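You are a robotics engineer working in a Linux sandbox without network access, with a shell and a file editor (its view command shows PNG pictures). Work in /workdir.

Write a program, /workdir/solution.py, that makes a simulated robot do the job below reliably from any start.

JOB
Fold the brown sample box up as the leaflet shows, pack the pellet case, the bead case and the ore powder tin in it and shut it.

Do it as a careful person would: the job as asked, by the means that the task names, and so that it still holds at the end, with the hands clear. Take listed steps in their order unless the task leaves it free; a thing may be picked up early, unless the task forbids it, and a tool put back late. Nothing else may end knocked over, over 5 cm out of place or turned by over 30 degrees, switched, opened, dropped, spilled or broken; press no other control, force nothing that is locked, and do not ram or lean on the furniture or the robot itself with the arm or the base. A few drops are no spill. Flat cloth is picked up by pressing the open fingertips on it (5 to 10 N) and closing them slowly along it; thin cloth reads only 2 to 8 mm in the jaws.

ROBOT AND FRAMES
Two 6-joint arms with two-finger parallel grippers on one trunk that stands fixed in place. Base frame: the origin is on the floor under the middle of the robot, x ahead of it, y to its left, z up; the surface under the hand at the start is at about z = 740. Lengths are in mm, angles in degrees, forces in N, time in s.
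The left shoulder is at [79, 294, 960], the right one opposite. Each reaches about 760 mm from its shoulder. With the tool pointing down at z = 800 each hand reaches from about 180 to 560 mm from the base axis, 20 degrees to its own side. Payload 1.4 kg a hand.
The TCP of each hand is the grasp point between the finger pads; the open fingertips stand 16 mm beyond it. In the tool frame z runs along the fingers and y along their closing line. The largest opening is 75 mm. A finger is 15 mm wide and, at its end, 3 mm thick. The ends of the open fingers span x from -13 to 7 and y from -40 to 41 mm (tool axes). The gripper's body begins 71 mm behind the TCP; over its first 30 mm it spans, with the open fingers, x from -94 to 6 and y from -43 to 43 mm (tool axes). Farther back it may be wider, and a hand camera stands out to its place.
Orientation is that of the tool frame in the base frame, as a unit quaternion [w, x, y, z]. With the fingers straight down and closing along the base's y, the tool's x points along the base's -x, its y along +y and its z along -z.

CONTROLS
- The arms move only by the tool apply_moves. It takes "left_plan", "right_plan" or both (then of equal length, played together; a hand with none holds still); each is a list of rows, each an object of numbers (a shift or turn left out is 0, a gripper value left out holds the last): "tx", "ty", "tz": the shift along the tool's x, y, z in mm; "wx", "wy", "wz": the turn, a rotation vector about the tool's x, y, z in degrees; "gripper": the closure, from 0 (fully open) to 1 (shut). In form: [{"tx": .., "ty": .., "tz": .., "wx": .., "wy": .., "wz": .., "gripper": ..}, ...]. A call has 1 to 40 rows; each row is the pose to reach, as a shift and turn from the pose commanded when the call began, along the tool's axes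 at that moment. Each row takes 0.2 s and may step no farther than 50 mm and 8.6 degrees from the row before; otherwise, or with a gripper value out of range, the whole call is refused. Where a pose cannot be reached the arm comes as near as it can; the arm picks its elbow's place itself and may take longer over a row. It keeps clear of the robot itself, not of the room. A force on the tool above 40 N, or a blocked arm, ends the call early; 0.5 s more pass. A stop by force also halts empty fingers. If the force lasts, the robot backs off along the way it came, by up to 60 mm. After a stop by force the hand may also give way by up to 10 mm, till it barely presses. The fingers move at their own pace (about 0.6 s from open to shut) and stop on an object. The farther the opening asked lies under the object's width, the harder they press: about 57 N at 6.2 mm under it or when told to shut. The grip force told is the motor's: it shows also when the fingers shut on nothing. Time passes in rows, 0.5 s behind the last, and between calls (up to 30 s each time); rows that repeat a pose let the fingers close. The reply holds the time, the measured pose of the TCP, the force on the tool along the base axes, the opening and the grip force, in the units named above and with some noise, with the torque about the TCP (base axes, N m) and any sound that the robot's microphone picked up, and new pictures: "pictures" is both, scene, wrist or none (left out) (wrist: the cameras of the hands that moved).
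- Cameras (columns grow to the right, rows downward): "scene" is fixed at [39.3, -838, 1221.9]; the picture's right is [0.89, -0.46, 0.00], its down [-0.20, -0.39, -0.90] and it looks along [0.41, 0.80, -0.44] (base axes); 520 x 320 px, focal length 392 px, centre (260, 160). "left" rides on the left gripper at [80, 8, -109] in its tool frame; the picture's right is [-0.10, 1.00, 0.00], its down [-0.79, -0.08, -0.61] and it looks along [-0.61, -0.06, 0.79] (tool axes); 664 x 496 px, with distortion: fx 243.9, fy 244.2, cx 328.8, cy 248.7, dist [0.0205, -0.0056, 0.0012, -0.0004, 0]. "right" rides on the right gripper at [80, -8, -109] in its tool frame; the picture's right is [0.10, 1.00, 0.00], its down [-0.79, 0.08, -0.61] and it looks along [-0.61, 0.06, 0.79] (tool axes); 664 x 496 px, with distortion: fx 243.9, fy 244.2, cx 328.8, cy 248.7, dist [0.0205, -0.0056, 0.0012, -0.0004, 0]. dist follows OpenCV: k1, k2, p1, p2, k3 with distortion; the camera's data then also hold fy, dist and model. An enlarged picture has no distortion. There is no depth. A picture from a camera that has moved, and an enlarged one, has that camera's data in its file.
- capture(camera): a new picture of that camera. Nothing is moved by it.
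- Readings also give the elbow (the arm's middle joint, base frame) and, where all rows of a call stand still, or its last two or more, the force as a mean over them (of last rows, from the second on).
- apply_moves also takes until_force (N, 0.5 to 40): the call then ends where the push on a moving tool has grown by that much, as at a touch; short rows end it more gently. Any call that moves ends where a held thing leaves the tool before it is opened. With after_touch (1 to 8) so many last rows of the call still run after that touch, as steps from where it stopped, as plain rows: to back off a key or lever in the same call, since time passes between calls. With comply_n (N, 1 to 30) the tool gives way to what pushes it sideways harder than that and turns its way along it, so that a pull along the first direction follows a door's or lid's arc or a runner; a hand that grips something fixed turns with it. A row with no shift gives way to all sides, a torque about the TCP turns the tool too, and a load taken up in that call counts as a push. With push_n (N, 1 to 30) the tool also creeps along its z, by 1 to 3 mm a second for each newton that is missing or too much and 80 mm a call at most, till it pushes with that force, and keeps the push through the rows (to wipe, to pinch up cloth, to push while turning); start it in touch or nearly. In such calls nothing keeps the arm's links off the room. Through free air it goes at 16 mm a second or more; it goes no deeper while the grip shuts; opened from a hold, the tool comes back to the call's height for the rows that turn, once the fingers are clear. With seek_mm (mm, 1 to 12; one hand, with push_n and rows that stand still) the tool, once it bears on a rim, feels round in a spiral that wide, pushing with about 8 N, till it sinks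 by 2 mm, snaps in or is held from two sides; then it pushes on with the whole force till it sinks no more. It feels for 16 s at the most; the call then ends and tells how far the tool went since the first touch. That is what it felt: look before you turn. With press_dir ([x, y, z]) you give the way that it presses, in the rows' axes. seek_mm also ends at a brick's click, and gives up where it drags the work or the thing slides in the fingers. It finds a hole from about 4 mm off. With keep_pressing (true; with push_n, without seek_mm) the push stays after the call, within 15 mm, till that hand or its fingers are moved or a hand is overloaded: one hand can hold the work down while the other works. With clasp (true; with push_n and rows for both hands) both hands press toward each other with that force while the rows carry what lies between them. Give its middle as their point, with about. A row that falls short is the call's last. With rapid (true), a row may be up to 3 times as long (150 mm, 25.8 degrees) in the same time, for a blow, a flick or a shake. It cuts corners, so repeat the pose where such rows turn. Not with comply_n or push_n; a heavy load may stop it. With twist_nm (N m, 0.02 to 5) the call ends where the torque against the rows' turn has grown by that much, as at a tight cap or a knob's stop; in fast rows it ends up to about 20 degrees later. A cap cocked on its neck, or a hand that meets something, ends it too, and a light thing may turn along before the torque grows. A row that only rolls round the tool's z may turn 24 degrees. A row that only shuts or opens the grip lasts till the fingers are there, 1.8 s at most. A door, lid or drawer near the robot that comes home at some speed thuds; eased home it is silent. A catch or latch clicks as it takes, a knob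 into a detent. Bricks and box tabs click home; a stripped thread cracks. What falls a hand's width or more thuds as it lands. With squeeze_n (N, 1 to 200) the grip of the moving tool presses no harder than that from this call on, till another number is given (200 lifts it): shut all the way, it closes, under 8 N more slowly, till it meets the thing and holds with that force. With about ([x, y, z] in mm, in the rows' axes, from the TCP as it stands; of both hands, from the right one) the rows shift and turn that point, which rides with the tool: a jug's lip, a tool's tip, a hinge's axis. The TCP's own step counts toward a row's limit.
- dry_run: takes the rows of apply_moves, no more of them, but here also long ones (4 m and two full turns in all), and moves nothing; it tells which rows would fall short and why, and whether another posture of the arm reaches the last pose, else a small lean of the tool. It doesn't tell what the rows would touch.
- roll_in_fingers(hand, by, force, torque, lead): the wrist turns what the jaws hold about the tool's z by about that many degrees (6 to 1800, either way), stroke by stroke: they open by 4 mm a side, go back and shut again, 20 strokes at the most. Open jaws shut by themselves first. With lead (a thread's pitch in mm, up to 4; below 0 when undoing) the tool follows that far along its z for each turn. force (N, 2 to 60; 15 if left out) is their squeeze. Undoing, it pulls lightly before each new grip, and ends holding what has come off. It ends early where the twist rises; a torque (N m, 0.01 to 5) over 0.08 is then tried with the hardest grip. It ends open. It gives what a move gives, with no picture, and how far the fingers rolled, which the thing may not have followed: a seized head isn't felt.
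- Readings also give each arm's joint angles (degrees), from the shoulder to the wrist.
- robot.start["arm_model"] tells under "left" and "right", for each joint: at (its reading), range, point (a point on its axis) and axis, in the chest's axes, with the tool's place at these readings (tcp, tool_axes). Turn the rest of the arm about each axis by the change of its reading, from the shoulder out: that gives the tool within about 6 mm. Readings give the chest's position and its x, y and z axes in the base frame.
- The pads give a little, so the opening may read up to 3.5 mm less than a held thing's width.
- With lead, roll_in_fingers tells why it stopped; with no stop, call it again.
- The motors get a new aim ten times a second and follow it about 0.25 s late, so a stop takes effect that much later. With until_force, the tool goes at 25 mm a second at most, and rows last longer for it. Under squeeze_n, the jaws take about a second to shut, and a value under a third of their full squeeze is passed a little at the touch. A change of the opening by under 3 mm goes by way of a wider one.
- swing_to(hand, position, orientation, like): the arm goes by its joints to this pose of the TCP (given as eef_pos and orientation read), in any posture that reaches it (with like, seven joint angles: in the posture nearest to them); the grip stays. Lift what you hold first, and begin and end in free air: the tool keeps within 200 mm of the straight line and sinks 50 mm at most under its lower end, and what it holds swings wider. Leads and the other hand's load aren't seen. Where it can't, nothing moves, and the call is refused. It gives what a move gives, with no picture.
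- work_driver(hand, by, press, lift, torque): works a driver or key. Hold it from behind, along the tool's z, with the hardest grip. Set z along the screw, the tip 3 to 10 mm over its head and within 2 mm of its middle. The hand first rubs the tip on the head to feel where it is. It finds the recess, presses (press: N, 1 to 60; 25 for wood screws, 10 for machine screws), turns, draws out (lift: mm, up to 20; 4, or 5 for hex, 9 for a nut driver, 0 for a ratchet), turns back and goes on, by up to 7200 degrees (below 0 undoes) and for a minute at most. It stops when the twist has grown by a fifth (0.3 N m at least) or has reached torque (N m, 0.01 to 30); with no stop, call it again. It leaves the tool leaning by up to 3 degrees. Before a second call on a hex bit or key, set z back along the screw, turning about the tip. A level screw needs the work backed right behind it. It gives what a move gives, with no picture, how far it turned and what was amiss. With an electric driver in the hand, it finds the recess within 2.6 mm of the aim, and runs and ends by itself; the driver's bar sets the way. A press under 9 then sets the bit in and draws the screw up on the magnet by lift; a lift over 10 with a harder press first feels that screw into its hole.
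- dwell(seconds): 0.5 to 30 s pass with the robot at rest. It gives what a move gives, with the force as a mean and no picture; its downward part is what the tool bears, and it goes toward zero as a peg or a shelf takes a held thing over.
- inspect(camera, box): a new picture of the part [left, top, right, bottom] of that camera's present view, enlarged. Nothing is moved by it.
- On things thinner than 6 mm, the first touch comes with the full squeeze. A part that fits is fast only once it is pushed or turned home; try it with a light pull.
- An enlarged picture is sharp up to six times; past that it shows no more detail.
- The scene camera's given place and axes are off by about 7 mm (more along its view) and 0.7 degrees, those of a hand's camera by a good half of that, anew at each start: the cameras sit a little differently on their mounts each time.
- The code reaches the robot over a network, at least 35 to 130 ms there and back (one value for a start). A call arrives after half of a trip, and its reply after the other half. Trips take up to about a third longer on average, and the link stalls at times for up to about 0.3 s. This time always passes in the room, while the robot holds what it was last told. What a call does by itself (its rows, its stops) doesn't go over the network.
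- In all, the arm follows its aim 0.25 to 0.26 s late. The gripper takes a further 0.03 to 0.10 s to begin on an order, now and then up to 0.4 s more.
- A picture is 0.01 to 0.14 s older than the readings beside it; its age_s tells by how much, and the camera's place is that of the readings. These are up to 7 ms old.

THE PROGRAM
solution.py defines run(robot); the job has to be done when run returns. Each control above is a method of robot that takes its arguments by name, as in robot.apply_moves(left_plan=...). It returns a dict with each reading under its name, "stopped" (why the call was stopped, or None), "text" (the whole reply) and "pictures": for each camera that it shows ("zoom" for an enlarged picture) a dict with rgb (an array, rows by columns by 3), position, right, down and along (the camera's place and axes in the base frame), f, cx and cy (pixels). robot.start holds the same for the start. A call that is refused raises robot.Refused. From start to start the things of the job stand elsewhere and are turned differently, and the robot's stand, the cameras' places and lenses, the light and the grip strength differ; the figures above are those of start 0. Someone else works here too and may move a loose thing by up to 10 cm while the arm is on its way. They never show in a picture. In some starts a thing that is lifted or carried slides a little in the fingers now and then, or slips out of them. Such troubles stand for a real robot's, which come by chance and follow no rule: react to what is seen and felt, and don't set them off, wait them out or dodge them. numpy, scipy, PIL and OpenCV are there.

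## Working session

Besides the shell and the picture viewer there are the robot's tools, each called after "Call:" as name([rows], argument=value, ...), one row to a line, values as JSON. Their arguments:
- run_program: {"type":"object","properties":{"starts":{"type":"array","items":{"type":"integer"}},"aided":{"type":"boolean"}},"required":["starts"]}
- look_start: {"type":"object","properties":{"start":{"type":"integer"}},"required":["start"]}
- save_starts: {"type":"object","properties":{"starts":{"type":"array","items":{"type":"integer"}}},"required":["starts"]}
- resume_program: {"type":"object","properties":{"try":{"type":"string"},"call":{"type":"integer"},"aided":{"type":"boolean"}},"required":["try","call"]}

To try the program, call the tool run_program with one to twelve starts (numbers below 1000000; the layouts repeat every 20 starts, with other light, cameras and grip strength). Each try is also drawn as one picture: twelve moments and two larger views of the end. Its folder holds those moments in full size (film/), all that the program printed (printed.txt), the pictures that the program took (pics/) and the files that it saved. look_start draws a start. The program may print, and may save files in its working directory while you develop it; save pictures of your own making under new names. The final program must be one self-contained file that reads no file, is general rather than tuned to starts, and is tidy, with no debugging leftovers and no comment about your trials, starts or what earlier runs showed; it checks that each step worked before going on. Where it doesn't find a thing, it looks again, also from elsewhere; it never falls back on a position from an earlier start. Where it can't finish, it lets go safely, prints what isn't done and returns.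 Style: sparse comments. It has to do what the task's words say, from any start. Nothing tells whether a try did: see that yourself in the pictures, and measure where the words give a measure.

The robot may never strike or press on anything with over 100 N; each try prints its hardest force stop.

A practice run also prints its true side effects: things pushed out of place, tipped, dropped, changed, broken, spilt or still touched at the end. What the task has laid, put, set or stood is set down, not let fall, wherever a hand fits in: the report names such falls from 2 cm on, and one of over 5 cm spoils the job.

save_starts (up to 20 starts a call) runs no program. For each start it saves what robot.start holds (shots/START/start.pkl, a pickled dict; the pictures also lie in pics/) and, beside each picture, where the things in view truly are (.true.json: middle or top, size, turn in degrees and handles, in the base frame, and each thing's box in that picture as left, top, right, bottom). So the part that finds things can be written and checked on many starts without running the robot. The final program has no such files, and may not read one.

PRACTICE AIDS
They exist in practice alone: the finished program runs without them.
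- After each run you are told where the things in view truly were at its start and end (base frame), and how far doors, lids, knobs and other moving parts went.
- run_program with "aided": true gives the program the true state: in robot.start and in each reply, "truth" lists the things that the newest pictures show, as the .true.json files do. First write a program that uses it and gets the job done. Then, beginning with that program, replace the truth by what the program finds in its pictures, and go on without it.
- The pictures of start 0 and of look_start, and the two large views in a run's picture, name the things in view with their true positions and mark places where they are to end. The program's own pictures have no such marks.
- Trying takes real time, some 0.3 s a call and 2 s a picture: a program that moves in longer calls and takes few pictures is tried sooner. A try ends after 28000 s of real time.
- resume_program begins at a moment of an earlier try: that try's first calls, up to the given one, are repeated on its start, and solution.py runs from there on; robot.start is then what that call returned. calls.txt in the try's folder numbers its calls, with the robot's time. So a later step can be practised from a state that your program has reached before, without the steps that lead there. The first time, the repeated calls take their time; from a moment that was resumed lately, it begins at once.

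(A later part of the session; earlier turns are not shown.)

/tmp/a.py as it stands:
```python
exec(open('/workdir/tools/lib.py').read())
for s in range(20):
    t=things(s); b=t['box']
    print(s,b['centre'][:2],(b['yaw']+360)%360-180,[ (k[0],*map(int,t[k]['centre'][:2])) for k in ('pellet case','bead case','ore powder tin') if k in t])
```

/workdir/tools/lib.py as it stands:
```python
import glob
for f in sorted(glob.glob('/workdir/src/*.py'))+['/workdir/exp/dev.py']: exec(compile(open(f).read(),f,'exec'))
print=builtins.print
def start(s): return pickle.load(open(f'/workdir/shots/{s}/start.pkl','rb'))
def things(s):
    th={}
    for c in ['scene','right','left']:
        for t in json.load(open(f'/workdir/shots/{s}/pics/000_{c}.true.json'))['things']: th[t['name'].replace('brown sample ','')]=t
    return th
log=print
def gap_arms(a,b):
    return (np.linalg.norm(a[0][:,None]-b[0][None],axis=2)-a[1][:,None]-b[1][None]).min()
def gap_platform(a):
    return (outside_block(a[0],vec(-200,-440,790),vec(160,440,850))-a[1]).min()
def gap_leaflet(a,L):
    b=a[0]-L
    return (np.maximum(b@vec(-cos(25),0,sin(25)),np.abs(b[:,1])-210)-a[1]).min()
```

```bash
cd /workdir && wc -l src/*.py && ls runs | tail -12
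```

```text
  113 src/a_geom.py
   50 src/b_view.py
  221 src/c_arm.py
   49 src/cb_box.py
  197 src/d_calib.py
  145 src/dd_track.py
   77 src/de_table.py
  168 src/e_job.py
  309 src/f_fold.py
  179 src/g_pack.py
 1508 total
060_start20
061_start20
062_start1
062_start11
062_start12
062_start4
062_start6
062_start7
063_start13
063_start14
063_start20
063_start3
```

```bash
cd /workdir && cat src/f_fold.py
```

```text
def cos(degrees):
    return np.cos(np.radians(degrees))


def sin(degrees):
    return np.sin(np.radians(degrees))


BLANK_Y, BOX_Y = -135.0, -96.0  # where both hands reach the box, before and after its front is up
EAR_REST = {"back": 76, "front": 64}


class Jaws:
    """Waypoints for a hand that closes across a crease, given by the place of its inner fingertip."""

    def __init__(self, job, hand, name, along=0.0, lean=0.0):
        self.frame = job.box @ flat_crease(name) @ pose(p=(0, along, -CARD / 2))
        outward = self.frame[:3, 3] - job.arms[hand].chain.points[0]
        yaw = 90 * np.sign((job.box[:3, 1] if "wing" in name else outward) @ self.frame[:3, 1])
        self.R = aim(yaw, lean)

    def at(self, inside, height, tilt, span, width=None, press=0.0, share=1.0, pull=0.0):
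        """share: 1 if the inner finger alone bears the press, 0 if both bear it alike."""
        lean = about(Y, -tilt)
        half = lean @ X * span / 2
        T = self.frame @ pose(lean @ self.R, vec(-inside, 0, height) + half)
        force = self.frame[:3, :3] @ (pull, 0, -press)
        return Way(T, width, force, np.cross(force, self.frame[:3, :3] @ half * share / 1000))


class Folder(Bench):
    def place(self, step):
        """The range of x, and the y, where the box has to lie for a step."""
        nearest, farthest, room, y = {
            "far side": (345, 412, 158, BLANK_Y), "near side": (362, 425, 130, BLANK_Y), "ears": (355, 412, 152, BLANK_Y),
            "flap": (350, 425, 130, BOX_Y), "far wing": (345, 425, 148, BOX_Y), "near wing": (378, 430, 105, BOX_Y),
            "inner": (350, 415, 148, BOX_Y), "back": (375, 415, 105, BOX_Y)}[step]
        front = np.percentile(GRID[self.table][:, 0], 1)
        return max(nearest, front + 88 if "near" in step else min(385, front + 75)), min(farthest, self.leaflet[0] - room), y

    def straddle(self, name, inside, tilt, span):
        """Sets the open right hand down across a crease, its inner finger just touching the card."""
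        jaws = Jaws(self, "right", name)
        self.go("right", [jaws.at(inside, self.edge(name)[1] + 18, tilt, span, span), jaws.at(inside, 13, tilt, span)])
        self.go("right", jaws.at(inside, CARD, tilt, span, press=1), speed=14)
        return jaws

    def edge(self, name):
        """How far a panel's free edge lies outside its crease, and how high."""
        length = (np.subtract(PANELS[name][3], PANELS[name][1]) @ PANELS[name][2]).max()
        return length * cos(self.angles[name]), length * max(0, sin(self.angles[name]))

    def prise(self, name):
        """Bends a panel up: the inner finger stands in the crease, and the edge sticks to the outer pad while the hand tilts."""
        out, up = self.edge(name)
        length, bite, level = np.hypot(out, up), min(up + 1, 42), -3.5 if up < 10 else -1
        jaws = self.straddle(name, 7, level, out + 16)

        def stage(tilt, span, press):
            climbed = np.linspace(0, length - bite, 100)  # the inner fingertip's way up the panel
            lead = np.degrees(np.arcsin(np.minimum(bite / (length - climbed), 1)))
            k = np.abs((length - climbed) * cos(lead) - span).argmin()
            turned = tilt + lead[k]
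            return jaws.at(-climbed[k] * cos(turned), CARD + climbed[k] * sin(turned), tilt, span, 0, press, pull=-press / 6)
        pinch = [jaws.at(7, CARD, level, out + 16, press=9), jaws.at(2, CARD, level, out, out, 9, share=0.7, pull=-1)]
        self.go("right", pinch, hold=3, squeeze_n=7.5)
        self.go("right", [stage(tilt, out, press) for tilt, press in ((0, 17), (12, 17), (22, 17), (32, 15), (42, 11))], speed=40, squeeze_n=14)
        span = self.arms["right"].width
        if bite < 13 or abs(span - out) > 8 or self.arms["right"].grip_force < 3:
            return self.go("right", [jaws.at(10, CARD + 2, 42, 74, 74), jaws.at(10, CARD + 4, 42, 74), jaws.at(10, 70, 0, 74)], speed=80)
        ways = [stage(42, span, 6) for span in np.linspace(span, 0, max(2, int(span / 4.5) + 1))[1:]]
        self.go("right", ways[0])
        bent = stage(47, 0, 6)
        bent.moment -= 0.2 * jaws.frame[:3, 1]
        self.go("right", ways + [bent], speed=80, squeeze_n=200)
        self.go("right", [stage(20, 0, 4), stage(-10, 0, 3)], speed=70)
        self.go("right", [Way(stage(-10, 0, 0).T, 40)] * 2 + [jaws.at(15, 70, 0, 74, 74)], speed=80)

    def curl(self, name, angle):
        """Folds an upright panel over toward the inner finger, which holds the box down."""
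        inside, tilt = min(68 - self.edge(name)[0], 52), 28
        jaws = self.straddle(name, inside, 2, 74)
        least = (inside * sin(angle) + CARD / 2) / sin(angle - tilt)
        ways = [jaws.at(inside, CARD, min(tilt, 5 * k), span, span, press=19) for k, span in enumerate(np.linspace(74, least, 13))]
        self.go("right", ways, squeeze_n=50, hold=1)
        self.go("right", ways[-3::-2] + [jaws.at(inside, CARD, 0, 74), jaws.at(inside - 10, 70, 0, 74)], speed=80)

    def stand_up(self, name, least):
        """Works a side, wing or flap until it rests at that angle or more."""
        def measure():
            self.rise("right", height=68)
            self.body.swing(right=Jaws(self, "right", name).at(10, 72, 0, 74, 74))
            self.observe("right", name)
            return self.angles[name]
        for stroke in range(8):
            if (measure() if stroke or self.angles[name] else 0) >= least:
                return
            if self.settle(*self.place(name), slack=6 * bool(stroke)) or not self.angles[name]:
                measure()
            if self.angles[name] < 55:
                self.prise(name)
            else:
                self.curl(name, 172)
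        raise Trouble(f"the {name} does not stay up")

    def raise_sides(self):
        self.travel(PARKED["left"])
        for name in ("far side", "near side"):
            self.stand_up(name, 58)

    def hold_side(self, hand, side, v, slant=6):
        """Clamps a side between the pads and presses it on the table, the hand leaning back from the box's middle."""
        u = SIDES[side]
        R = about(Y, slant * u) @ aim(-90 * np.sign(v), 45)
        loose, held = 85 + 50 * cos(self.angles[side + " side"]), 84.5 + 24 * sin(slant)
        self.body.swing(**{hand: self.at((u * loose, v, 75), R, 52)})
        self.go(hand, self.at((u * loose, v, 24), R), speed=80)
        self.go(hand, [self.at((u * (loose + held) / 2, v, 24), R, 0), self.at((u * held, v, 24), R)], hold=1, squeeze_n=200)
        self.check_grip(hand, f"{side} side")
        self.go(hand, self.at((u * held, v, 24), R, force=-12 * Z))
        self.angles[side + " side"] = 90.0 - slant

    def check_grip(self, hand, what, least=1.0, most=5.0):
        if not least < self.arms[hand].width < most:
            self.go(hand, self.arms[hand].way, hold=2)
        if not least < self.arms[hand].width < most:
            raise Trouble(f"the {hand} hand does not hold the {what}")

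    def release_side(self, hand, side):
        way = self.arms[hand].way
        self.go(hand, [way.moved(), way.moved(self.box[:3, :3] @ (SIDES[side] * 14, 0, 5), 52)], hold=1)
        self.rise(hand)

    def fold_ear(self, hand, side, end, angle):
        name, u, v = f"{side} {end} ear", SIDES[side], ENDS[end]
        R = aim(-90 * v, 42)

        def behind(turned, gap=5.0, up=0.0, push=0.0):
            T = folded({**self.angles, name: turned})[name]
            return self.at(apply(T, (u * 112, v * 130, CARD / 2 - gap)) + up * Z, R, 0, push * T[:3, 2])
        self.observe(hand, name)
        for _ in range(3):
            first = self.angles[name]
            self.go(hand, [behind(first, 18, 55), behind(first, 18)], speed=100)
            self.go(hand, [behind(turned, push=turned / 110) for turned in np.linspace(first, angle, 11)], speed=55)
            self.go(hand, [behind(angle - 35), behind(angle - 70, 12), behind(angle - 70, 12, 50)], speed=80)
            self.observe(hand, name)
            if self.angles[name] >= EAR_REST[end]:
                return
        raise Trouble(f"the {name} does not stay in")

    def fold_ears(self):
        self.settle(*self.place("ears"))
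        for end, holder, pusher, v, angle in (("back", "left", "right", 55, 168), ("front", "right", "left", -30, 145)):
            self.rise(*HANDS)
            self.body.swing(**{pusher: self.at((0, ENDS[end] * 150, 85), aim(-90 * ENDS[end], 42), 0)})
            for side in ("near", "far"):
                if self.angles[f"{side} {end} ear"] < EAR_REST[end] - 3:
                    self.hold_side(holder, side, v)
                    self.fold_ear(pusher, side, end, angle)
                    self.release_side(holder, side)
                    self.observe(pusher, side + " side")

    def raise_front(self):
        """The right hand tips the box so that the left can grip the inner wall, crease it and pull the front wall up by it."""
        jaws = Jaws(self, "left", "front", along=-12, lean=16)
        held, lift = self.arms["right"].way, max(0, 1 - self.angles["front"] / 18) * Z

        def pushing(front, top, span, push):
            inner = front + top
            out, up = 53.3 * cos(front) + 40 * cos(inner) + 2 * sin(inner), 53.3 * sin(front) + 40 * sin(inner) - 2 * cos(inner)
            return jaws.at(-out, up + CARD / 2, min(inner - 90, 0), -span, span, -push * cos(inner), pull=-push * sin(inner))
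        self.rise("left", height=95)
        self.body.swing(left=jaws.at(-140, 70, -45, -50, 50))
        self.body.move(left=jaws.at(-140, 13, -45, -50), right=held.moved(30 * lift), speed=80)
        self.body.move(left=jaws.at(-95, 13, -45, -50), right=held.moved(52 * lift))
        self.body.move(left=jaws.at(-86, 33, -45, -50, press=-1, pull=-1), right=held.moved(25 * lift))
        upright = self.box @ hinge((84.4, 0, CARD / 2), Y, -6) @ inverse(self.box) @ held.T
        self.go("right", [held.moved(), Way(upright, force=held.force)])
        closing = [jaws.at(-93 * cos(front), 93 * sin(front), -45, -span, span, press=-1, pull=-1)
                   for front, span in ((26, 40), (31, 30), (36, 20), (41, 10), (44, 0))]
        self.angles["front"] = 15.0
        self.go("left", closing, hold=2, squeeze_n=200)
        self.check_grip("left", "inner wall")
        self.go("left", [pushing(front, 8, 0, 1.7) for front in (50, 63, 76, 88)])
        self.go("left", [pushing(90, top, min(30, top), 3.5) for top in (12, 24, 36, 48, 60, 70)])
        self.go("left", [pushing(88, 55, 30, 1), pushing(65, 42, 30, 0), pushing(42, 25, 30, 0)])
        self.rise("left", height=115)
        self.angles.update({"front": 45.0, "top": 23.0, "inner": 1.0, "far side": 89.0})

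    def roll_over(self):
        """One finger rolls the inner wall over the ears; the other holds the near side upright, then backs the front wall."""
        def at(front, rolled, u, lean, tilt, swivel, span, push, hold=0.0):
            top = min(rolled, 90)
            tip = apply(folded({"front": front, "top": top, "inner": rolled - top})["inner"], (u, 188, -1)) - 5 * cos(swivel) * Y
            R = about(Z, -swivel) @ about(Y, -tilt)
            force = push * vec(0, -sin(front + rolled), cos(front + rolled))
            way = self.at(tip - R @ X * span / 2, R @ aim(-90, lean), span, force + hold * X)
            way.moment = self.box[:3, :3] @ np.cross(R @ X * span / 2000, force)
            return way
        front, rolled = self.angles["front"], self.angles["top"] + self.angles["inner"]
        first = at(front, rolled, -42, 45, 18, 0, 74, 0)
        raising = [((front + 90) / 2, rolled + 13, -42, 36, 23, 0, 74, 1.5), (90, max(52, rolled + 10), -42, 26, 23, 0, 74, 2.5),
                   (90, max(64, rolled), -42, 22, 24, 0, 74, 3)]
        rolling = [(90, 72, -28, 18, 26, 0, 64, 3.2, 3), (90, 88, -28, 12, 16, 0, 60, 3.5, 2.5), (90, 108, -28, 6, 4, 0, 60, 4.5, 2.5),
                   (90, 122, -30, 4, 0, 8, 74, 4.5), (90, 126, -30, 2, 0, 45, 74, 4.5), (90, 130, -30, 0, 0, 80, 60, 4.5),
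                   (90, 140, -30, 0, 0, 80, 36, 4), (90, 160, -30, 0, 0, 80, 23, 0)]
        outside = first.moved(32 * self.box[:3, 1])
        self.body.swing(left=outside.moved(45 * Z))
        self.go("left", [outside, first] + [at(*stage) for stage in raising], speed=80)
        for front, least, *rest in rolling:
            self.go("left", at(front, max(least, rolled), *rest), speed=70)
        pinch = at(90, 172, -30, 0, 0, 80, 14, 0).moved(4 * Z, 0)
        self.go("left", pinch, hold=4, squeeze_n=200)
        self.go("left", pinch.moved(force=-16 * Z), hold=2, squeeze_n=8)
        self.go("left", [pinch, pinch.moved(width=20), pinch.moved(width=40)], hold=1)
        self.rise("left", height=100)
        self.angles.update(front=89.5, top=80.0, inner=99.5)
        self.angles.update({name: 89.0 for name in HINGES if "side" in name or "front ear" in name})

    def fold_front(self):
        self.travel(self.vantage("left"))
        self.observe("left", "far side")
        flat = self.angles["front"] + self.angles["top"] < 30
        self.settle(*self.place("ears" if flat else "inner"))
        self.hold_side("right", "far", -30, slant=6 * flat)
        if flat:
            self.observe("left")
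            self.raise_front()
            held, shift = self.arms["right"].way, (BOX_Y - self.box[1, 3]) * Y
            self.go("right", [held.moved(), held.moved(shift), held.moved(shift, force=held.force)])
            self.box = pose(p=shift) @ self.box
        self.body.swing(left=self.vantage("left"))
        self.observe("left", "front", "top")
        self.roll_over()
        self.release_side("right", "far")
        self.body.swing(left=self.vantage("left"))
        self.observe("left", "front", "near side")
        self.locked = min(self.angles["front"], self.angles["near side"]) > 82
        if not self.locked:
            raise Trouble("the inner wall has not locked over the ears")

    def raise_lid_rim(self):
        self.body.swing(left=PARKED["left"])
        for name in ("flap", "far wing", "near wing"):
            self.stand_up(name, 80)

    def raise_back(self):
        """Lifts the lid by its flap until the back wall stands against the sides."""
        self.settle(*self.place("back"))
        self.hold_side("left", "near", 35, slant=-1)
        self.observe("right")
        jaws, flap = Jaws(self, "right", "flap", along=-10, lean=26), self.angles["flap"]

        def holding(back, width=None, out=0.0):
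            bent = min(flap, 142 - back)
            frames = folded({"back": back * 0.87, "lid": back * 0.13, "flap": bent})
            _, v, z = apply(frames["flap"], (0, -336 - out, CARD / 2))
            return jaws.at(v + 310, z, back + bent - 90, 0, width, pull=-back / 100)
        self.body.swing(right=holding(0, 36, 55))
        self.go("right", [holding(0), holding(0, 0)], hold=2, squeeze_n=200)
        self.check_grip("right", "flap")
        self.go("right", [holding(back) for back in range(9, 100, 10)], speed=90)
        self.go("right", [holding(back) for back in (80, 70, 55)] + [holding(55, 50)] * 2 + [holding(50, 50, 50)], speed=90)
        self.body.swing(right=PARKED["right"])
        self.release_side("left", "near")
        self.body.swing(left=self.vantage("left"))
        self.observe("left", "back")
        if self.angles["back"] < 17:
            raise Trouble("the back wall has not come up")

    def shut_lid(self):
        """The right hand pushes the lid over; the left holds the front wall, then backs it, then tucks the flap in."""
        jaws = Jaws(self, "left", "front", along=-30)

        def behind(turned, gap=4.0, push=0.0):
            T = folded({"back": min(turned, 90), "lid": max(turned - 90, 0)})["lid"]
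            R = aim(-20, np.interp(turned, (40, 90, 180), (62, 52, 42)), 70)
            return self.at(apply(T, (20, np.interp(turned, (20, 60, 180), (-298, -285, -280)), -gap)), R, 0, push * T[:3, 2])

        def tucking(lid, flap):
            _, v, z = apply(folded({"back": 90, "lid": lid, "flap": flap})["flap"], (0, -337, -1))
            return jaws.at(89.3 - v, z, -50, 0, 0, pull=-1.6)
        self.body.swing(left=jaws.at(23, 90, 0, 40, 40))
        self.go("left", [jaws.at(23, 39, 0, 40), jaws.at(3, 39, 0, 0, 0)], hold=2, squeeze_n=200)
        self.check_grip("left", "front wall", 5, 13)
        self.go("left", jaws.at(3, 39, 0, 0, press=6))
        first = self.angles["back"]
        start = behind(first, 25).moved(-45 * self.box[:3, 1])
        self.body.swing(right=start.moved(100 * Z))
        self.go("right", [start, behind(first, 25)])
        self.go("right", [behind(turned, 6, 0.8) for turned in np.linspace(first, 108, 9)], speed=90)
        self.go("left", [jaws.at(3, 39, 0, 0), jaws.at(-2, 42, -5, -18, 18), jaws.at(-2, 44, -20, -28, 28),
                         jaws.at(-2, 46, -45, -28, pull=-0.7)])
        self.go("right", [behind(turned, push=1.2) for turned in (120, 132, 145)])
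        self.go("left", [jaws.at(-12, 50, -45, -28), jaws.at(-12, 82, -50, 0, 0)])
        self.go("right", behind(160, push=1.2))
        self.go("left", tucking(71, 110))
        self.body.move(left=tucking(78, 108), right=behind(170, push=1.5), speed=30)
        self.go("left", jaws.at(-30, 80, -50, 0))
        self.go("right", [behind(180, 2, 2), behind(180, 2, 5)])
        self.go("right", [behind(180, 2), behind(172, 2), behind(150, 2)], speed=40)
        self.angles.update(back=90.0, lid=91.0)
        self.body.swing(left=self.vantage("left"), right=PARKED["right"])
        self.observe("left", "lid")
        if self.angles["lid"] < 86:
            raise Trouble("the lid is not shut")
```

```bash
cd /workdir && cat src/e_job.py; cat src/g_pack.py | tail -75
```

```text
def aim(yaw=0.0, lean=0.0, toward=None):
    """Fingers down with the hand's body toward yaw, then leaning so that they point toward that or another heading."""
    heading = about(Z, yaw if toward is None else toward) @ X
    return about(np.cross(-Z, heading), lean) @ about(Z, yaw) @ np.diag([-1.0, 1.0, -1.0])


def over_table(x, y, height, yaw=0.0, lean=0.0, width=OPEN):
    return Way(pose(aim(yaw, lean), (x, y, TABLE + height)), width)


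PARKED = {"left": over_table(340, 190, 170, -30), "right": over_table(350, -420, 225)}
# Where the hands go for a first look round: x, y, height, yaw and lean, left and right.
LOOKOUTS = [((340, 70, 200, -15, 0), (330, -220, 200, 10, 0)), ((410, 90, 150, -85, 0), (380, -330, 150, 80, 0)),
            ((440, 140, 190, -20, 12), (370, -200, 130, -60, 0)), ((330, 30, 100, -45, 0), (390, -290, 180, 0, 20))]


class Bench:
    """What the robot knows of the table and the things on it."""

    def __init__(self, robot):
        self.body = Body(robot)
        self.arms = self.body.arms
        self.calibration = Calibration(self.arms)
        self.angles = dict.fromkeys(HINGES, 0.0)
        self.box = self.table = self.leaflet = None
        self.cases = {}
        self.locked = self.carrying = False

    def at(self, point, R, width=None, force=(0, 0, 0)):
        """A waypoint given in the box frame."""
        return Way(self.box @ pose(R, point), width, self.box[:3, :3] @ force)

    def go(self, hand, ways, **options):
        return self.body.move(**{hand: ways}, **options)

    def rise(self, *hands, height=80):
        ways = {hand: self.arms[hand].way for hand in hands}
        paths = {hand: [way.moved(), way.moved((TABLE + height - way.T[2, 3]) * Z)]
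                 for hand, way in ways.items() if way.T[2, 3] < TABLE + height - 3}
        if paths:
            self.body.move(speed=110, **paths)

    def survey(self, stations):
        """Calibrates the arms on the flat blank, and finds it."""
        views = []
        for left, right in stations:
            self.body.swing(left=left, right=right)
            views += [self.body.look(hand) for hand in HANDS]
        blank = self.calibration.take(views)
        if blank is None:
            raise Trouble("the pictures do not agree on where the blank lies")
        self.box = blank
        return views

    def look_round(self):
        views = self.survey([[over_table(*lookout) for lookout in pair] for pair in LOOKOUTS])
        bare = bare_table(views)
        self.leaflet = find_leaflet(views, bare)
        if self.leaflet is None:
            raise Trouble("the leaflet was not found")
        self.table = hull(bare)
        for name in CASES:
            self.locate(name, views)

    def look_closely(self):
        at = self.at
        self.rise(*HANDS)
        self.survey([(at((-20, 130, 80), aim(-110), OPEN), at((0, -220, 90), aim(85), OPEN)),
                     (at((10, 150, 90), aim(10, 15)), at((-20, -230, 70), aim(-10))),
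                     (at((0, 190, 70), aim(0, 35, -70)), at((50, -90, 80), aim(90, 15, 20))),
                     (at((-10, 160, 100), aim(-50)), at((-60, -90, 80), aim(90, 15, 160))),
                     (at((20, 60, 70), aim(-85, 35)), at((0, -130, 80), aim(80, 35)))])

    def locate(self, name, views):
        """Finds a case in these pictures, or else in new ones from other places."""
        score, place = max((find_case(name, view) for view in views), key=lambda result: result[0])
        for lookout in ((380, 120, 170, -10), (440, 170, 190, -90), (450, 190, 170, 0, 15), (330, -20, 170, -50), (400, 90, 190, 50)):
            if score > 0.62:
                break
            self.travel(over_table(*lookout, width=0))
            score, place = find_case(name, self.body.look("left"))
        if score <= 0.62:
            raise Trouble(f"the {name} was not found")
        self.cases[name] = place

    def short_of_leaflet(self, way):
        return way.moved(min(0, self.leaflet[0] - 110 + (way.T[2, 3] - TABLE) / 3 - way.T[0, 3]) * X)

    def travel(self, way):
        """Takes the left hand to a waypoint above the things, keeping in front of the leaflet on the way."""
        self.rise("left", height=90)
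        now = self.arms["left"].way
        if apart(now.T, self.short_of_leaflet(now).T)[0] > 5:
            self.go("left", self.short_of_leaflet(now), speed=120)
        self.body.swing(left=self.short_of_leaflet(way))
        if apart(way.T, self.short_of_leaflet(way).T)[0] > 5:
            self.go("left", way, speed=120)

    def vantage(self, hand, other=False):
        if hand == "left":
            return self.at((-10, 80, 150), aim(-75, 12), 0) if other else self.at((-10, 60, 150), aim(-30, 12), 0)
        return self.at((10, -200, 200), aim(10), 0) if other else self.at((-10, -160, 180), aim(85), 0)

    def observe(self, hand, *hinges):
        """Measures the box's place and those hinges; if that fails, all that may have moved, and from elsewhere."""
        loose = [name for name in (borne_by("back") if self.locked else HINGES) if self.angles[name] or name in hinges]
        for attempt in range(3):
            if attempt:
                self.rise(hand, height=110)
                self.body.swing(**{hand: self.vantage(hand, attempt > 1)})
            sighting = Sighting(self.body.look(hand))
            for unknown in (hinges, loose):
                box, angles, share, doubt = sighting.measure(self.box, self.angles, unknown)
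                if share > 0.78 and doubt < 4:
                    self.box, self.angles = box, angles
                    return
        raise Trouble("the box does not look as it should")

    def slide(self, goal):
        """Drags the box to the goal with the fingertips of both hands pressed on it."""
        spots = {"left": (25 if self.angles["front"] > 5 else 150, aim(-60, 20)), "right": (-215, aim(80))}
        hover, paths, ends = {}, {}, {}
        for hand, (v, R) in spots.items():
            u = np.clip(300 - apply(self.box, v * Y)[0], -10, 60)  # clear of the robot's platform
            first, ends[hand] = (Way(pose(R, apply(T, (u, v, CARD))), force=-8 * Z) for T in (self.box, goal))
            drag = 3.4 * unit(ends[hand].T[:3, 3] - first.T[:3, 3]) - 8 * Z
            hover[hand] = first.moved(85 * Z, 0)
            paths[hand] = [first.moved(), first, first.moved(force=drag), ends[hand].moved(force=drag)]
        self.rise(*HANDS)
        self.body.swing(**hover)
        for _ in range(3):
            self.body.move(**paths)
            short = {hand: (end.T - self.arms[hand].tip())[:3, 3] * (1, 1, 0) for hand, end in ends.items()}
            paths = {hand: arm.way.moved(np.clip(short[hand], -15, 15), force=arm.way.force) for hand, arm in self.arms.items()}
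            if max(map(np.linalg.norm, short.values())) < 3:
                break
        self.body.move(**ends)
        self.rise(*HANDS)
        self.box = goal
        self.body.swing(left=PARKED["left"], right=self.vantage("right"))
        self.observe("right")

    def settle(self, nearest, farthest, y, slack=0):
        """Brings the box square to the robot, with its middle at y and within that range of x; tells if it was moved."""
        nearest = min(nearest, farthest - 14)
        goal = vec((nearest + farthest) / 2, y, 0)
        for slides in range(5):
            if (np.abs(table_place(self.box) - goal) < vec(goal[0] - nearest, 14, 4) + (slack + 2 * slides) * vec(1, 1, 0.2)).all():
                return slides > 0
            self.slide(on_table(goal))
        raise Trouble("the box does not slide into place")

    def let_go(self):
        """Sets down what is carried, takes the force off, opens the fingers a little and raises the hands."""
        def set_down():
            way = self.arms["left"].way
            self.go("left", way.moved((TABLE + 5 - way.T[2, 3]) * Z), speed=40)

        def loosen():
            self.body.move(hold=3, **{hand: Way(arm.tip(), min(OPEN, arm.width + 25)) for hand, arm in self.arms.items()})
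        for action in [set_down] * self.carrying + [loosen, lambda: self.rise(*HANDS, height=130)]:
            for _ in range(3):
                with suppress(Trouble):
                    action()
                    break
        self.carrying = False
        self.check_grip("left", name, 42, 71)
        ends = [self.over_case(end, 0, yaw, lean, 0) for end, yaw in ((place, here), (spot, there))]
        corners = [way.T[:2, 3] for way in (ends[0], *map(self.short_of_leaflet, ends), ends[1])]
        covered = np.r_[0, np.cumsum(np.linalg.norm(np.diff(corners, axis=0), axis=1) + 1e-3)]
        route = []
        for share in np.linspace(0, 1, int(max(covered[-1] / 36, abs(there - here) / 10)) + 2):
            x, y = (np.interp(share * covered[-1], covered, values) for values in np.transpose(corners))
            route.append(over_table(x, y, 76 if self.in_box((x, y), 185) else 34, here + share * (there - here), lean, 0))
        self.carrying = True
        self.go("left", route, speed=95)
        self.carrying = self.arms["left"].width > 42
        self.check_grip("left", name, 42, 71)
        down = self.over_case(spot, 5, there, lean, 0)
        self.go("left", [down.moved(12 * Z), down.moved(5 * Z), down.moved(force=-2 * Z)], hold=1)
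        self.carrying = False
        opened = down.moved(2 * Z, min(OPEN, self.arms["left"].width + 14))
        self.go("left", [opened, opened, opened.moved(90 * Z)])
        self.locate(name, [self.body.look("left")])

    def free_spots(self, name, farthest, room):
        """Places on the table with that much room, within that reach of the left arm, the nearest to the case first."""
        spots = GRID[::3, ::3][ndimage.distance_transform_edt(self.table)[::3, ::3] * CELL > 38]
        away = np.linalg.norm((spots - self.arms["left"].chain.points[0])[:, :2], axis=1)
        free = (away > 230) & (away < farthest) & (self.gaps(spots + 9 * Z, name) > room)
        cost = np.linalg.norm(spots[:, :2] - self.cases[name][:2], axis=1) + 3 * np.maximum(away - 520, 0)
        return [spots[k] for k in cost.argsort() if free[k]]

    def clear_room(self):
        """Moves aside the cases that lie where the blank is to be folded, and draws the blank there."""
        nearest, farthest, y = self.place("far side")
        goal = on_table(((nearest + farthest) / 2, y, 0))

        def in_the_way(place, margin=0):
            def gap(box):
                return -cv2.pointPolygonTest(np.float32(OUTLINE), apply(inverse(box), (place[0], place[1], TABLE))[:2], True)
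            u, v = place[:2] - goal[:2, 3]
            swept = min(gap(blend(self.box, goal, share)) for share in (0.25, 0.5, 0.75))
            return swept < 30 + margin or gap(goal) < 52 + margin or (abs(u - 20) < 75 + margin and v < 292 + margin)
        for name in 2 * list(CASES):
            if in_the_way(self.cases[name]):
                self.bring(name, [spot for spot in self.free_spots(name, 620, 46) if spot[1] > y and not in_the_way(spot, 8)][:30])
        self.travel(PARKED["left"])
        self.settle(nearest, farthest, y)

    def pack(self):
        for name in 3 * list(SLOTS):
            if not self.in_box(self.cases[name], 47):
                self.bring(name, [apply(self.box, SLOTS[name])])
                self.travel(self.vantage("left"))
                self.observe("left")
        view = self.body.look("left")
        for name in CASES:
            self.locate(name, [view])
            if not self.in_box(self.cases[name], 47):
                raise Trouble(f"the {name} does not lie in the box")


def run(robot):
    job = Packer(robot)
    steps = {"finding the things": job.look_round, "making room": job.clear_room, "measuring the blank": job.look_closely,
             "raising the sides": job.raise_sides, "folding the ears in": job.fold_ears, "locking the front wall": job.fold_front,
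             "raising the wings and flap": job.raise_lid_rim, "raising the back wall": job.raise_back,
             "packing the cases": job.pack, "shutting the lid": job.shut_lid}
    for done, (title, step) in enumerate(steps.items()):
        for _ in range(6):
            try:
                step()
                break
            except Trouble as trouble:
                print(f"While {title}: {trouble}.")
                job.let_go()
        else:
            print("Not done:", ", ".join(list(steps)[done:]))
            return
    print("The box is folded, packed and shut.")
```

```bash
cd /workdir && cat exp/dev.py; cat exp/full.py; cat exp/a.py; cat tools/mk.sh
```

```text
import pickle, json, time, builtins, os, traceback, glob
np.set_printoptions(precision=1, suppress=True, linewidth=220)
def log(*a, file='out.txt'):
    for name in {file, 'all.txt' if file == 'out.txt' else file}:
        with open(name, 'a') as f: builtins.print(*a, file=f)
def print(*a): builtins.print(*a); log('PRINT', *a)
NAMES = {n: n.replace('far', 'left').replace('near', 'right').replace('wing', 'lid wing') for n in HINGES}
NAMES.update(front='front wall', top='wall top', inner='inner wall', back='back wall', flap='lid flap')
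def short(n): return n if ' ' not in n else ''.join(w[0] for w in n.split()).upper()
def truth(r):
    t = r.get('truth') or []
    t = t['things'] if isinstance(t, dict) else t
    return {x['name'].replace('brown sample box ', '').replace('brown sample ', ''): x for x in t}
class Spy:
    def __init__(self, robot, n=0):
        self._r, self.n, self.start, self.Refused, self.truth, self.last, self.fresh = robot, n, robot.start, robot.Refused, truth(robot.start), robot.start, {}
    def __getattr__(self, name):
        if name.startswith('_'): raise AttributeError(name)
        def call(**kw):
            r = getattr(self._r, name)(**kw)
            self.n += 1
            if 'time_s' in r:
                self.last = r
                other = [l for l in r['text'].split('\n') if not l.startswith(('left_', 'right_', 'chest', 'time_s', 'stops so far', 'stopped in')) and 'joints allow' not in l]
                if other or r['stopped']: log(f'   #{self.n} {caller()} >>', (r['stopped'] or '')[:120], str(other)[:200])
            if r.get('pictures'):
                self.fresh = truth(r); self.truth.update(self.fresh)
            return r
        return call
def plain(o, memo):
    if isinstance(o, dict): return {k: plain(v, memo) for k, v in o.items() if k not in ('rgb', 'covered', 'soft', 'robot', 'heard')}
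    if isinstance(o, (list, tuple)): return type(o)(plain(v, memo) for v in o)
    if type(o).__name__ in globals() and hasattr(o, '__dict__'):
        if id(o) not in memo:
            memo[id(o)] = d = {'__c': type(o).__name__}
            d['d'] = plain(o.__dict__, memo)
        return memo[id(o)]
    return o
def rich(o, memo):
    if isinstance(o, dict) and '__c' in o:
        if id(o) not in memo:
            memo[id(o)] = x = object.__new__(globals()[o['__c']]); x.__dict__.update(rich(o['d'], memo))
        return memo[id(o)]
    if isinstance(o, dict): return {k: rich(v, memo) for k, v in o.items()}
    if isinstance(o, (list, tuple)): return type(o)(rich(v, memo) for v in o)
    return o
def loads(path): return rich(pickle.load(open(path, 'rb')), {})
def mark(job): pickle.dump(plain(job, {}), open(f'state_{job.body.robot.n}.pkl', 'wb'))
def arm_balls(self, q, width):
    T, points, axes = self.chain.forward(q)
    c, r = (x[:-1] for x in Way(T @ TIP, width).balls())
    roll = apply(T, (-44, 0, -166))
    forearm = points[3] + np.linspace(0, 1, 8)[:, None] * (points[2] - points[3])
    return np.vstack([c, roll + 1.4 * (points[4] - roll), forearm]), np.r_[r, 42, np.full(8, 40)]
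def arm_push(self):
    T, points, axes = self.chain.forward(self.q)
    levers = np.cross(axes, (T @ TIP)[:3, 3] - points) / 1000
    return np.linalg.lstsq(levers / (STIFFNESS * FRICTION)[:, None], (self.sent - self.q) / FRICTION, rcond=None)[0]
SKIP = {'call', 'caller', 'play', 'dev_play', 'move', 'go', 'swing', 'log', 'dev_observe', 'dev_measure', 'observe', 'dev_look', 'look', 'peek', '<lambda>', 'wrapped'}
def caller():
    f = [f for f in traceback.extract_stack() if f.name not in SKIP][-1]
    return f'{f.name}:{f.lineno}'
def state(spy, only=None):
    t = spy.fresh; b = t.get('box', {})
    return (f'box {b["centre"][0]:.0f},{b["centre"][1]:.0f},{(b["yaw"] + 360) % 360 - 180:.0f} t{b["tilt"]} ' if b else '') + ' '.join(f'{short(n)}={t[k]["now"]:.0f}' for n, k in NAMES.items() if k in t and abs(t[k]['now']) > 0.9 and (only is None or n in only))
def peek(job, cam):
    spy = job.body.robot; spy.capture(camera=cam); log(f'   #{spy.n} {caller()} PEEK', state(spy)); mark(job)
PEEK, JOB, FROM, UNTIL = {}, [], None, None
def install():
    play, measure, look, locate, init, take, leaflet = Body.play, Sighting.measure, Body.look, Bench.locate, Bench.__init__, Calibration.solve, find_leaflet
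    def dev_play(self, rows, **o):
        try: return play(self, rows, **o)
        finally:
            job = JOB[0]; c = caller()
            for h in rows if job.box is not None else ():
                a = self.arms[h]; log(self.robot.n, c, h, *np.round(np.r_[a.q, a.sent, a.wanted, a.heading, a.way.force], 2), file='joints.txt'); Bi = inverse(job.box); T = Bi @ a.tip(); W = Bi @ a.way.T
                log(f'#{self.robot.n} t{self.robot.last["time_s"]:.0f}', c, h[0], T[:3, 3], 'e', T[:3, 3] - W[:3, 3], f'r{apart(T, W)[1]:.0f} F', (Bi[:3, :3] @ arm_push(a)).round(), f'w {a.width} g {a.grip_force:.0f}', 'ft', np.round(self.robot.last[h + '_ft_force']), file='all.txt')
            if c.split(':')[0] in PEEK: peek(job, PEEK[c.split(':')[0]])
    def dev_look(self, hand):
        v = look(self, hand); spy = self.robot; job = JOB[0]
        v.rec = dict(view=plain(v, {}), rgb=cv2.imencode('.png', np.uint8(np.clip(v.rgb + 0.5, 0, 255)))[1], hand=hand, box=job.box, angles=dict(job.angles), hinges=None, truth=dict(spy.truth), fresh=list(spy.fresh), where=caller())
        pickle.dump(v.rec, open(f'obs_{spy.n}.pkl', 'wb')); LAST[:] = [v.rec]; del v.rec
        return v
    LAST = []
    def dev_measure(self, box, angles, hinges):
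        r = B, A, share, doubt = measure(self, box, angles, hinges); spy = JOB[0].body.robot; b = spy.fresh.get('box')
        LAST[0]['hinges'] = hinges; pickle.dump(LAST[0], open(f'obs_{spy.n}.pkl', 'wb'))
        err = table_place(B) - vec(*b['centre'][:2], (b['yaw'] + 360) % 360 - 180) if b else ''
        T = {n: spy.fresh[k]['now'] for n, k in NAMES.items() if k in spy.fresh}
        log(f'#{spy.n} t{spy.last["time_s"]:.0f} {caller()} {self.view.hand[0]}', table_place(B), 'e', err, f'tilt{b["tilt"]}' if b and b['tilt'] else '', f's{share:.2f} d{doubt:.1f}',
            *[f'{short(n)}={A[n]:.0f}' + (f'({T[n]:.0f})' if n in T else '') for n in HINGES if n in hinges or abs(T.get(n, A[n]) - A[n]) > 6])
        return r
    def dev_locate(self, name, views):
        locate(self, name, views); t = self.body.robot.truth.get(name)
        log(f'#{self.body.robot.n} t{self.body.robot.last["time_s"]:.0f}', name, self.cases[name], 'e', self.cases[name][:2] - t['centre'][:2] if t else '', 'uv', apply(inverse(self.box), (*self.cases[name][:2], TABLE))[:2]); mark(self)
    def dev_solve(self, *a):
        t0 = time.process_time(); r = take(self, *a); log('calib', r[1][-1], 'miss', r[2], f'{time.process_time() - t0:.0f}s'); return r
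    def dev_init(self, robot):
        if FROM:
            self.__dict__.update(loads(glob.glob(f'/workdir/runs/{FROM[0]}*/state_{FROM[1]}.pkl')[0]).__dict__); self.body.robot = Spy(robot, FROM[1])
        else: init(self, Spy(robot))
        JOB[:] = [self]
    observe = Bench.observe
    def dev_observe(self, *a, **k):
        r = observe(self, *a, **k); mark(self); return r
    Body.play, Sighting.measure, Body.look, Bench.locate, Bench.__init__, Calibration.solve, Bench.observe = dev_play, dev_measure, dev_look, dev_locate, dev_init, dev_solve, dev_observe
    order = STEPS
    def wrap(name):
        f = getattr(Packer, name)
        def wrapped(self):
            if FROM and order.index(name) < order.index(FROM[2]) or UNTIL and order.index(name) > order.index(UNTIL): return
            mark(self); log(f'== {name} #{self.body.robot.n} t{self.body.robot.last["time_s"]:.0f} {time.strftime("%T")}', self.leaflet if name == 'clear_room' else '')
            try: return f(self)
            except Trouble:
                FAILS.append(name)
                if len(FAILS) > MAXFAIL:
                    log(traceback.format_exc()[-160:]); peek(self, 'scene'); raise Enough
                raise
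        setattr(Packer, name, wrapped)
    for name in order: wrap(name)
class Enough(Exception): pass
STEPS = 'look_round clear_room look_closely raise_sides fold_ears fold_front raise_lid_rim raise_back pack shut_lid'.split()
FAILS, MAXFAIL = [], 3
real_run = run
def run(robot):
    install()
    try: real_run(robot)
    except Enough: return
    except Exception: log(traceback.format_exc()[-1500:]); return
    peek(JOB[0], 'scene'); log('END', time.strftime('%T'))
MAXFAIL = 5
UNTIL, MAXFAIL = 'raise_sides', 3
def raise_sides(self):
    self.travel(PARKED["left"])
    for name in ("far side", "near side", "flap", "far wing", "near wing"):
        if self.angles[name] < 58: self.stand_up(name, 58)
Folder.raise_sides = raise_sides
#!/bin/bash
cd /workdir; cat src/*.py exp/dev.py exp/$1.py > solution.py; python3 -m py_compile solution.py; date +%T
```

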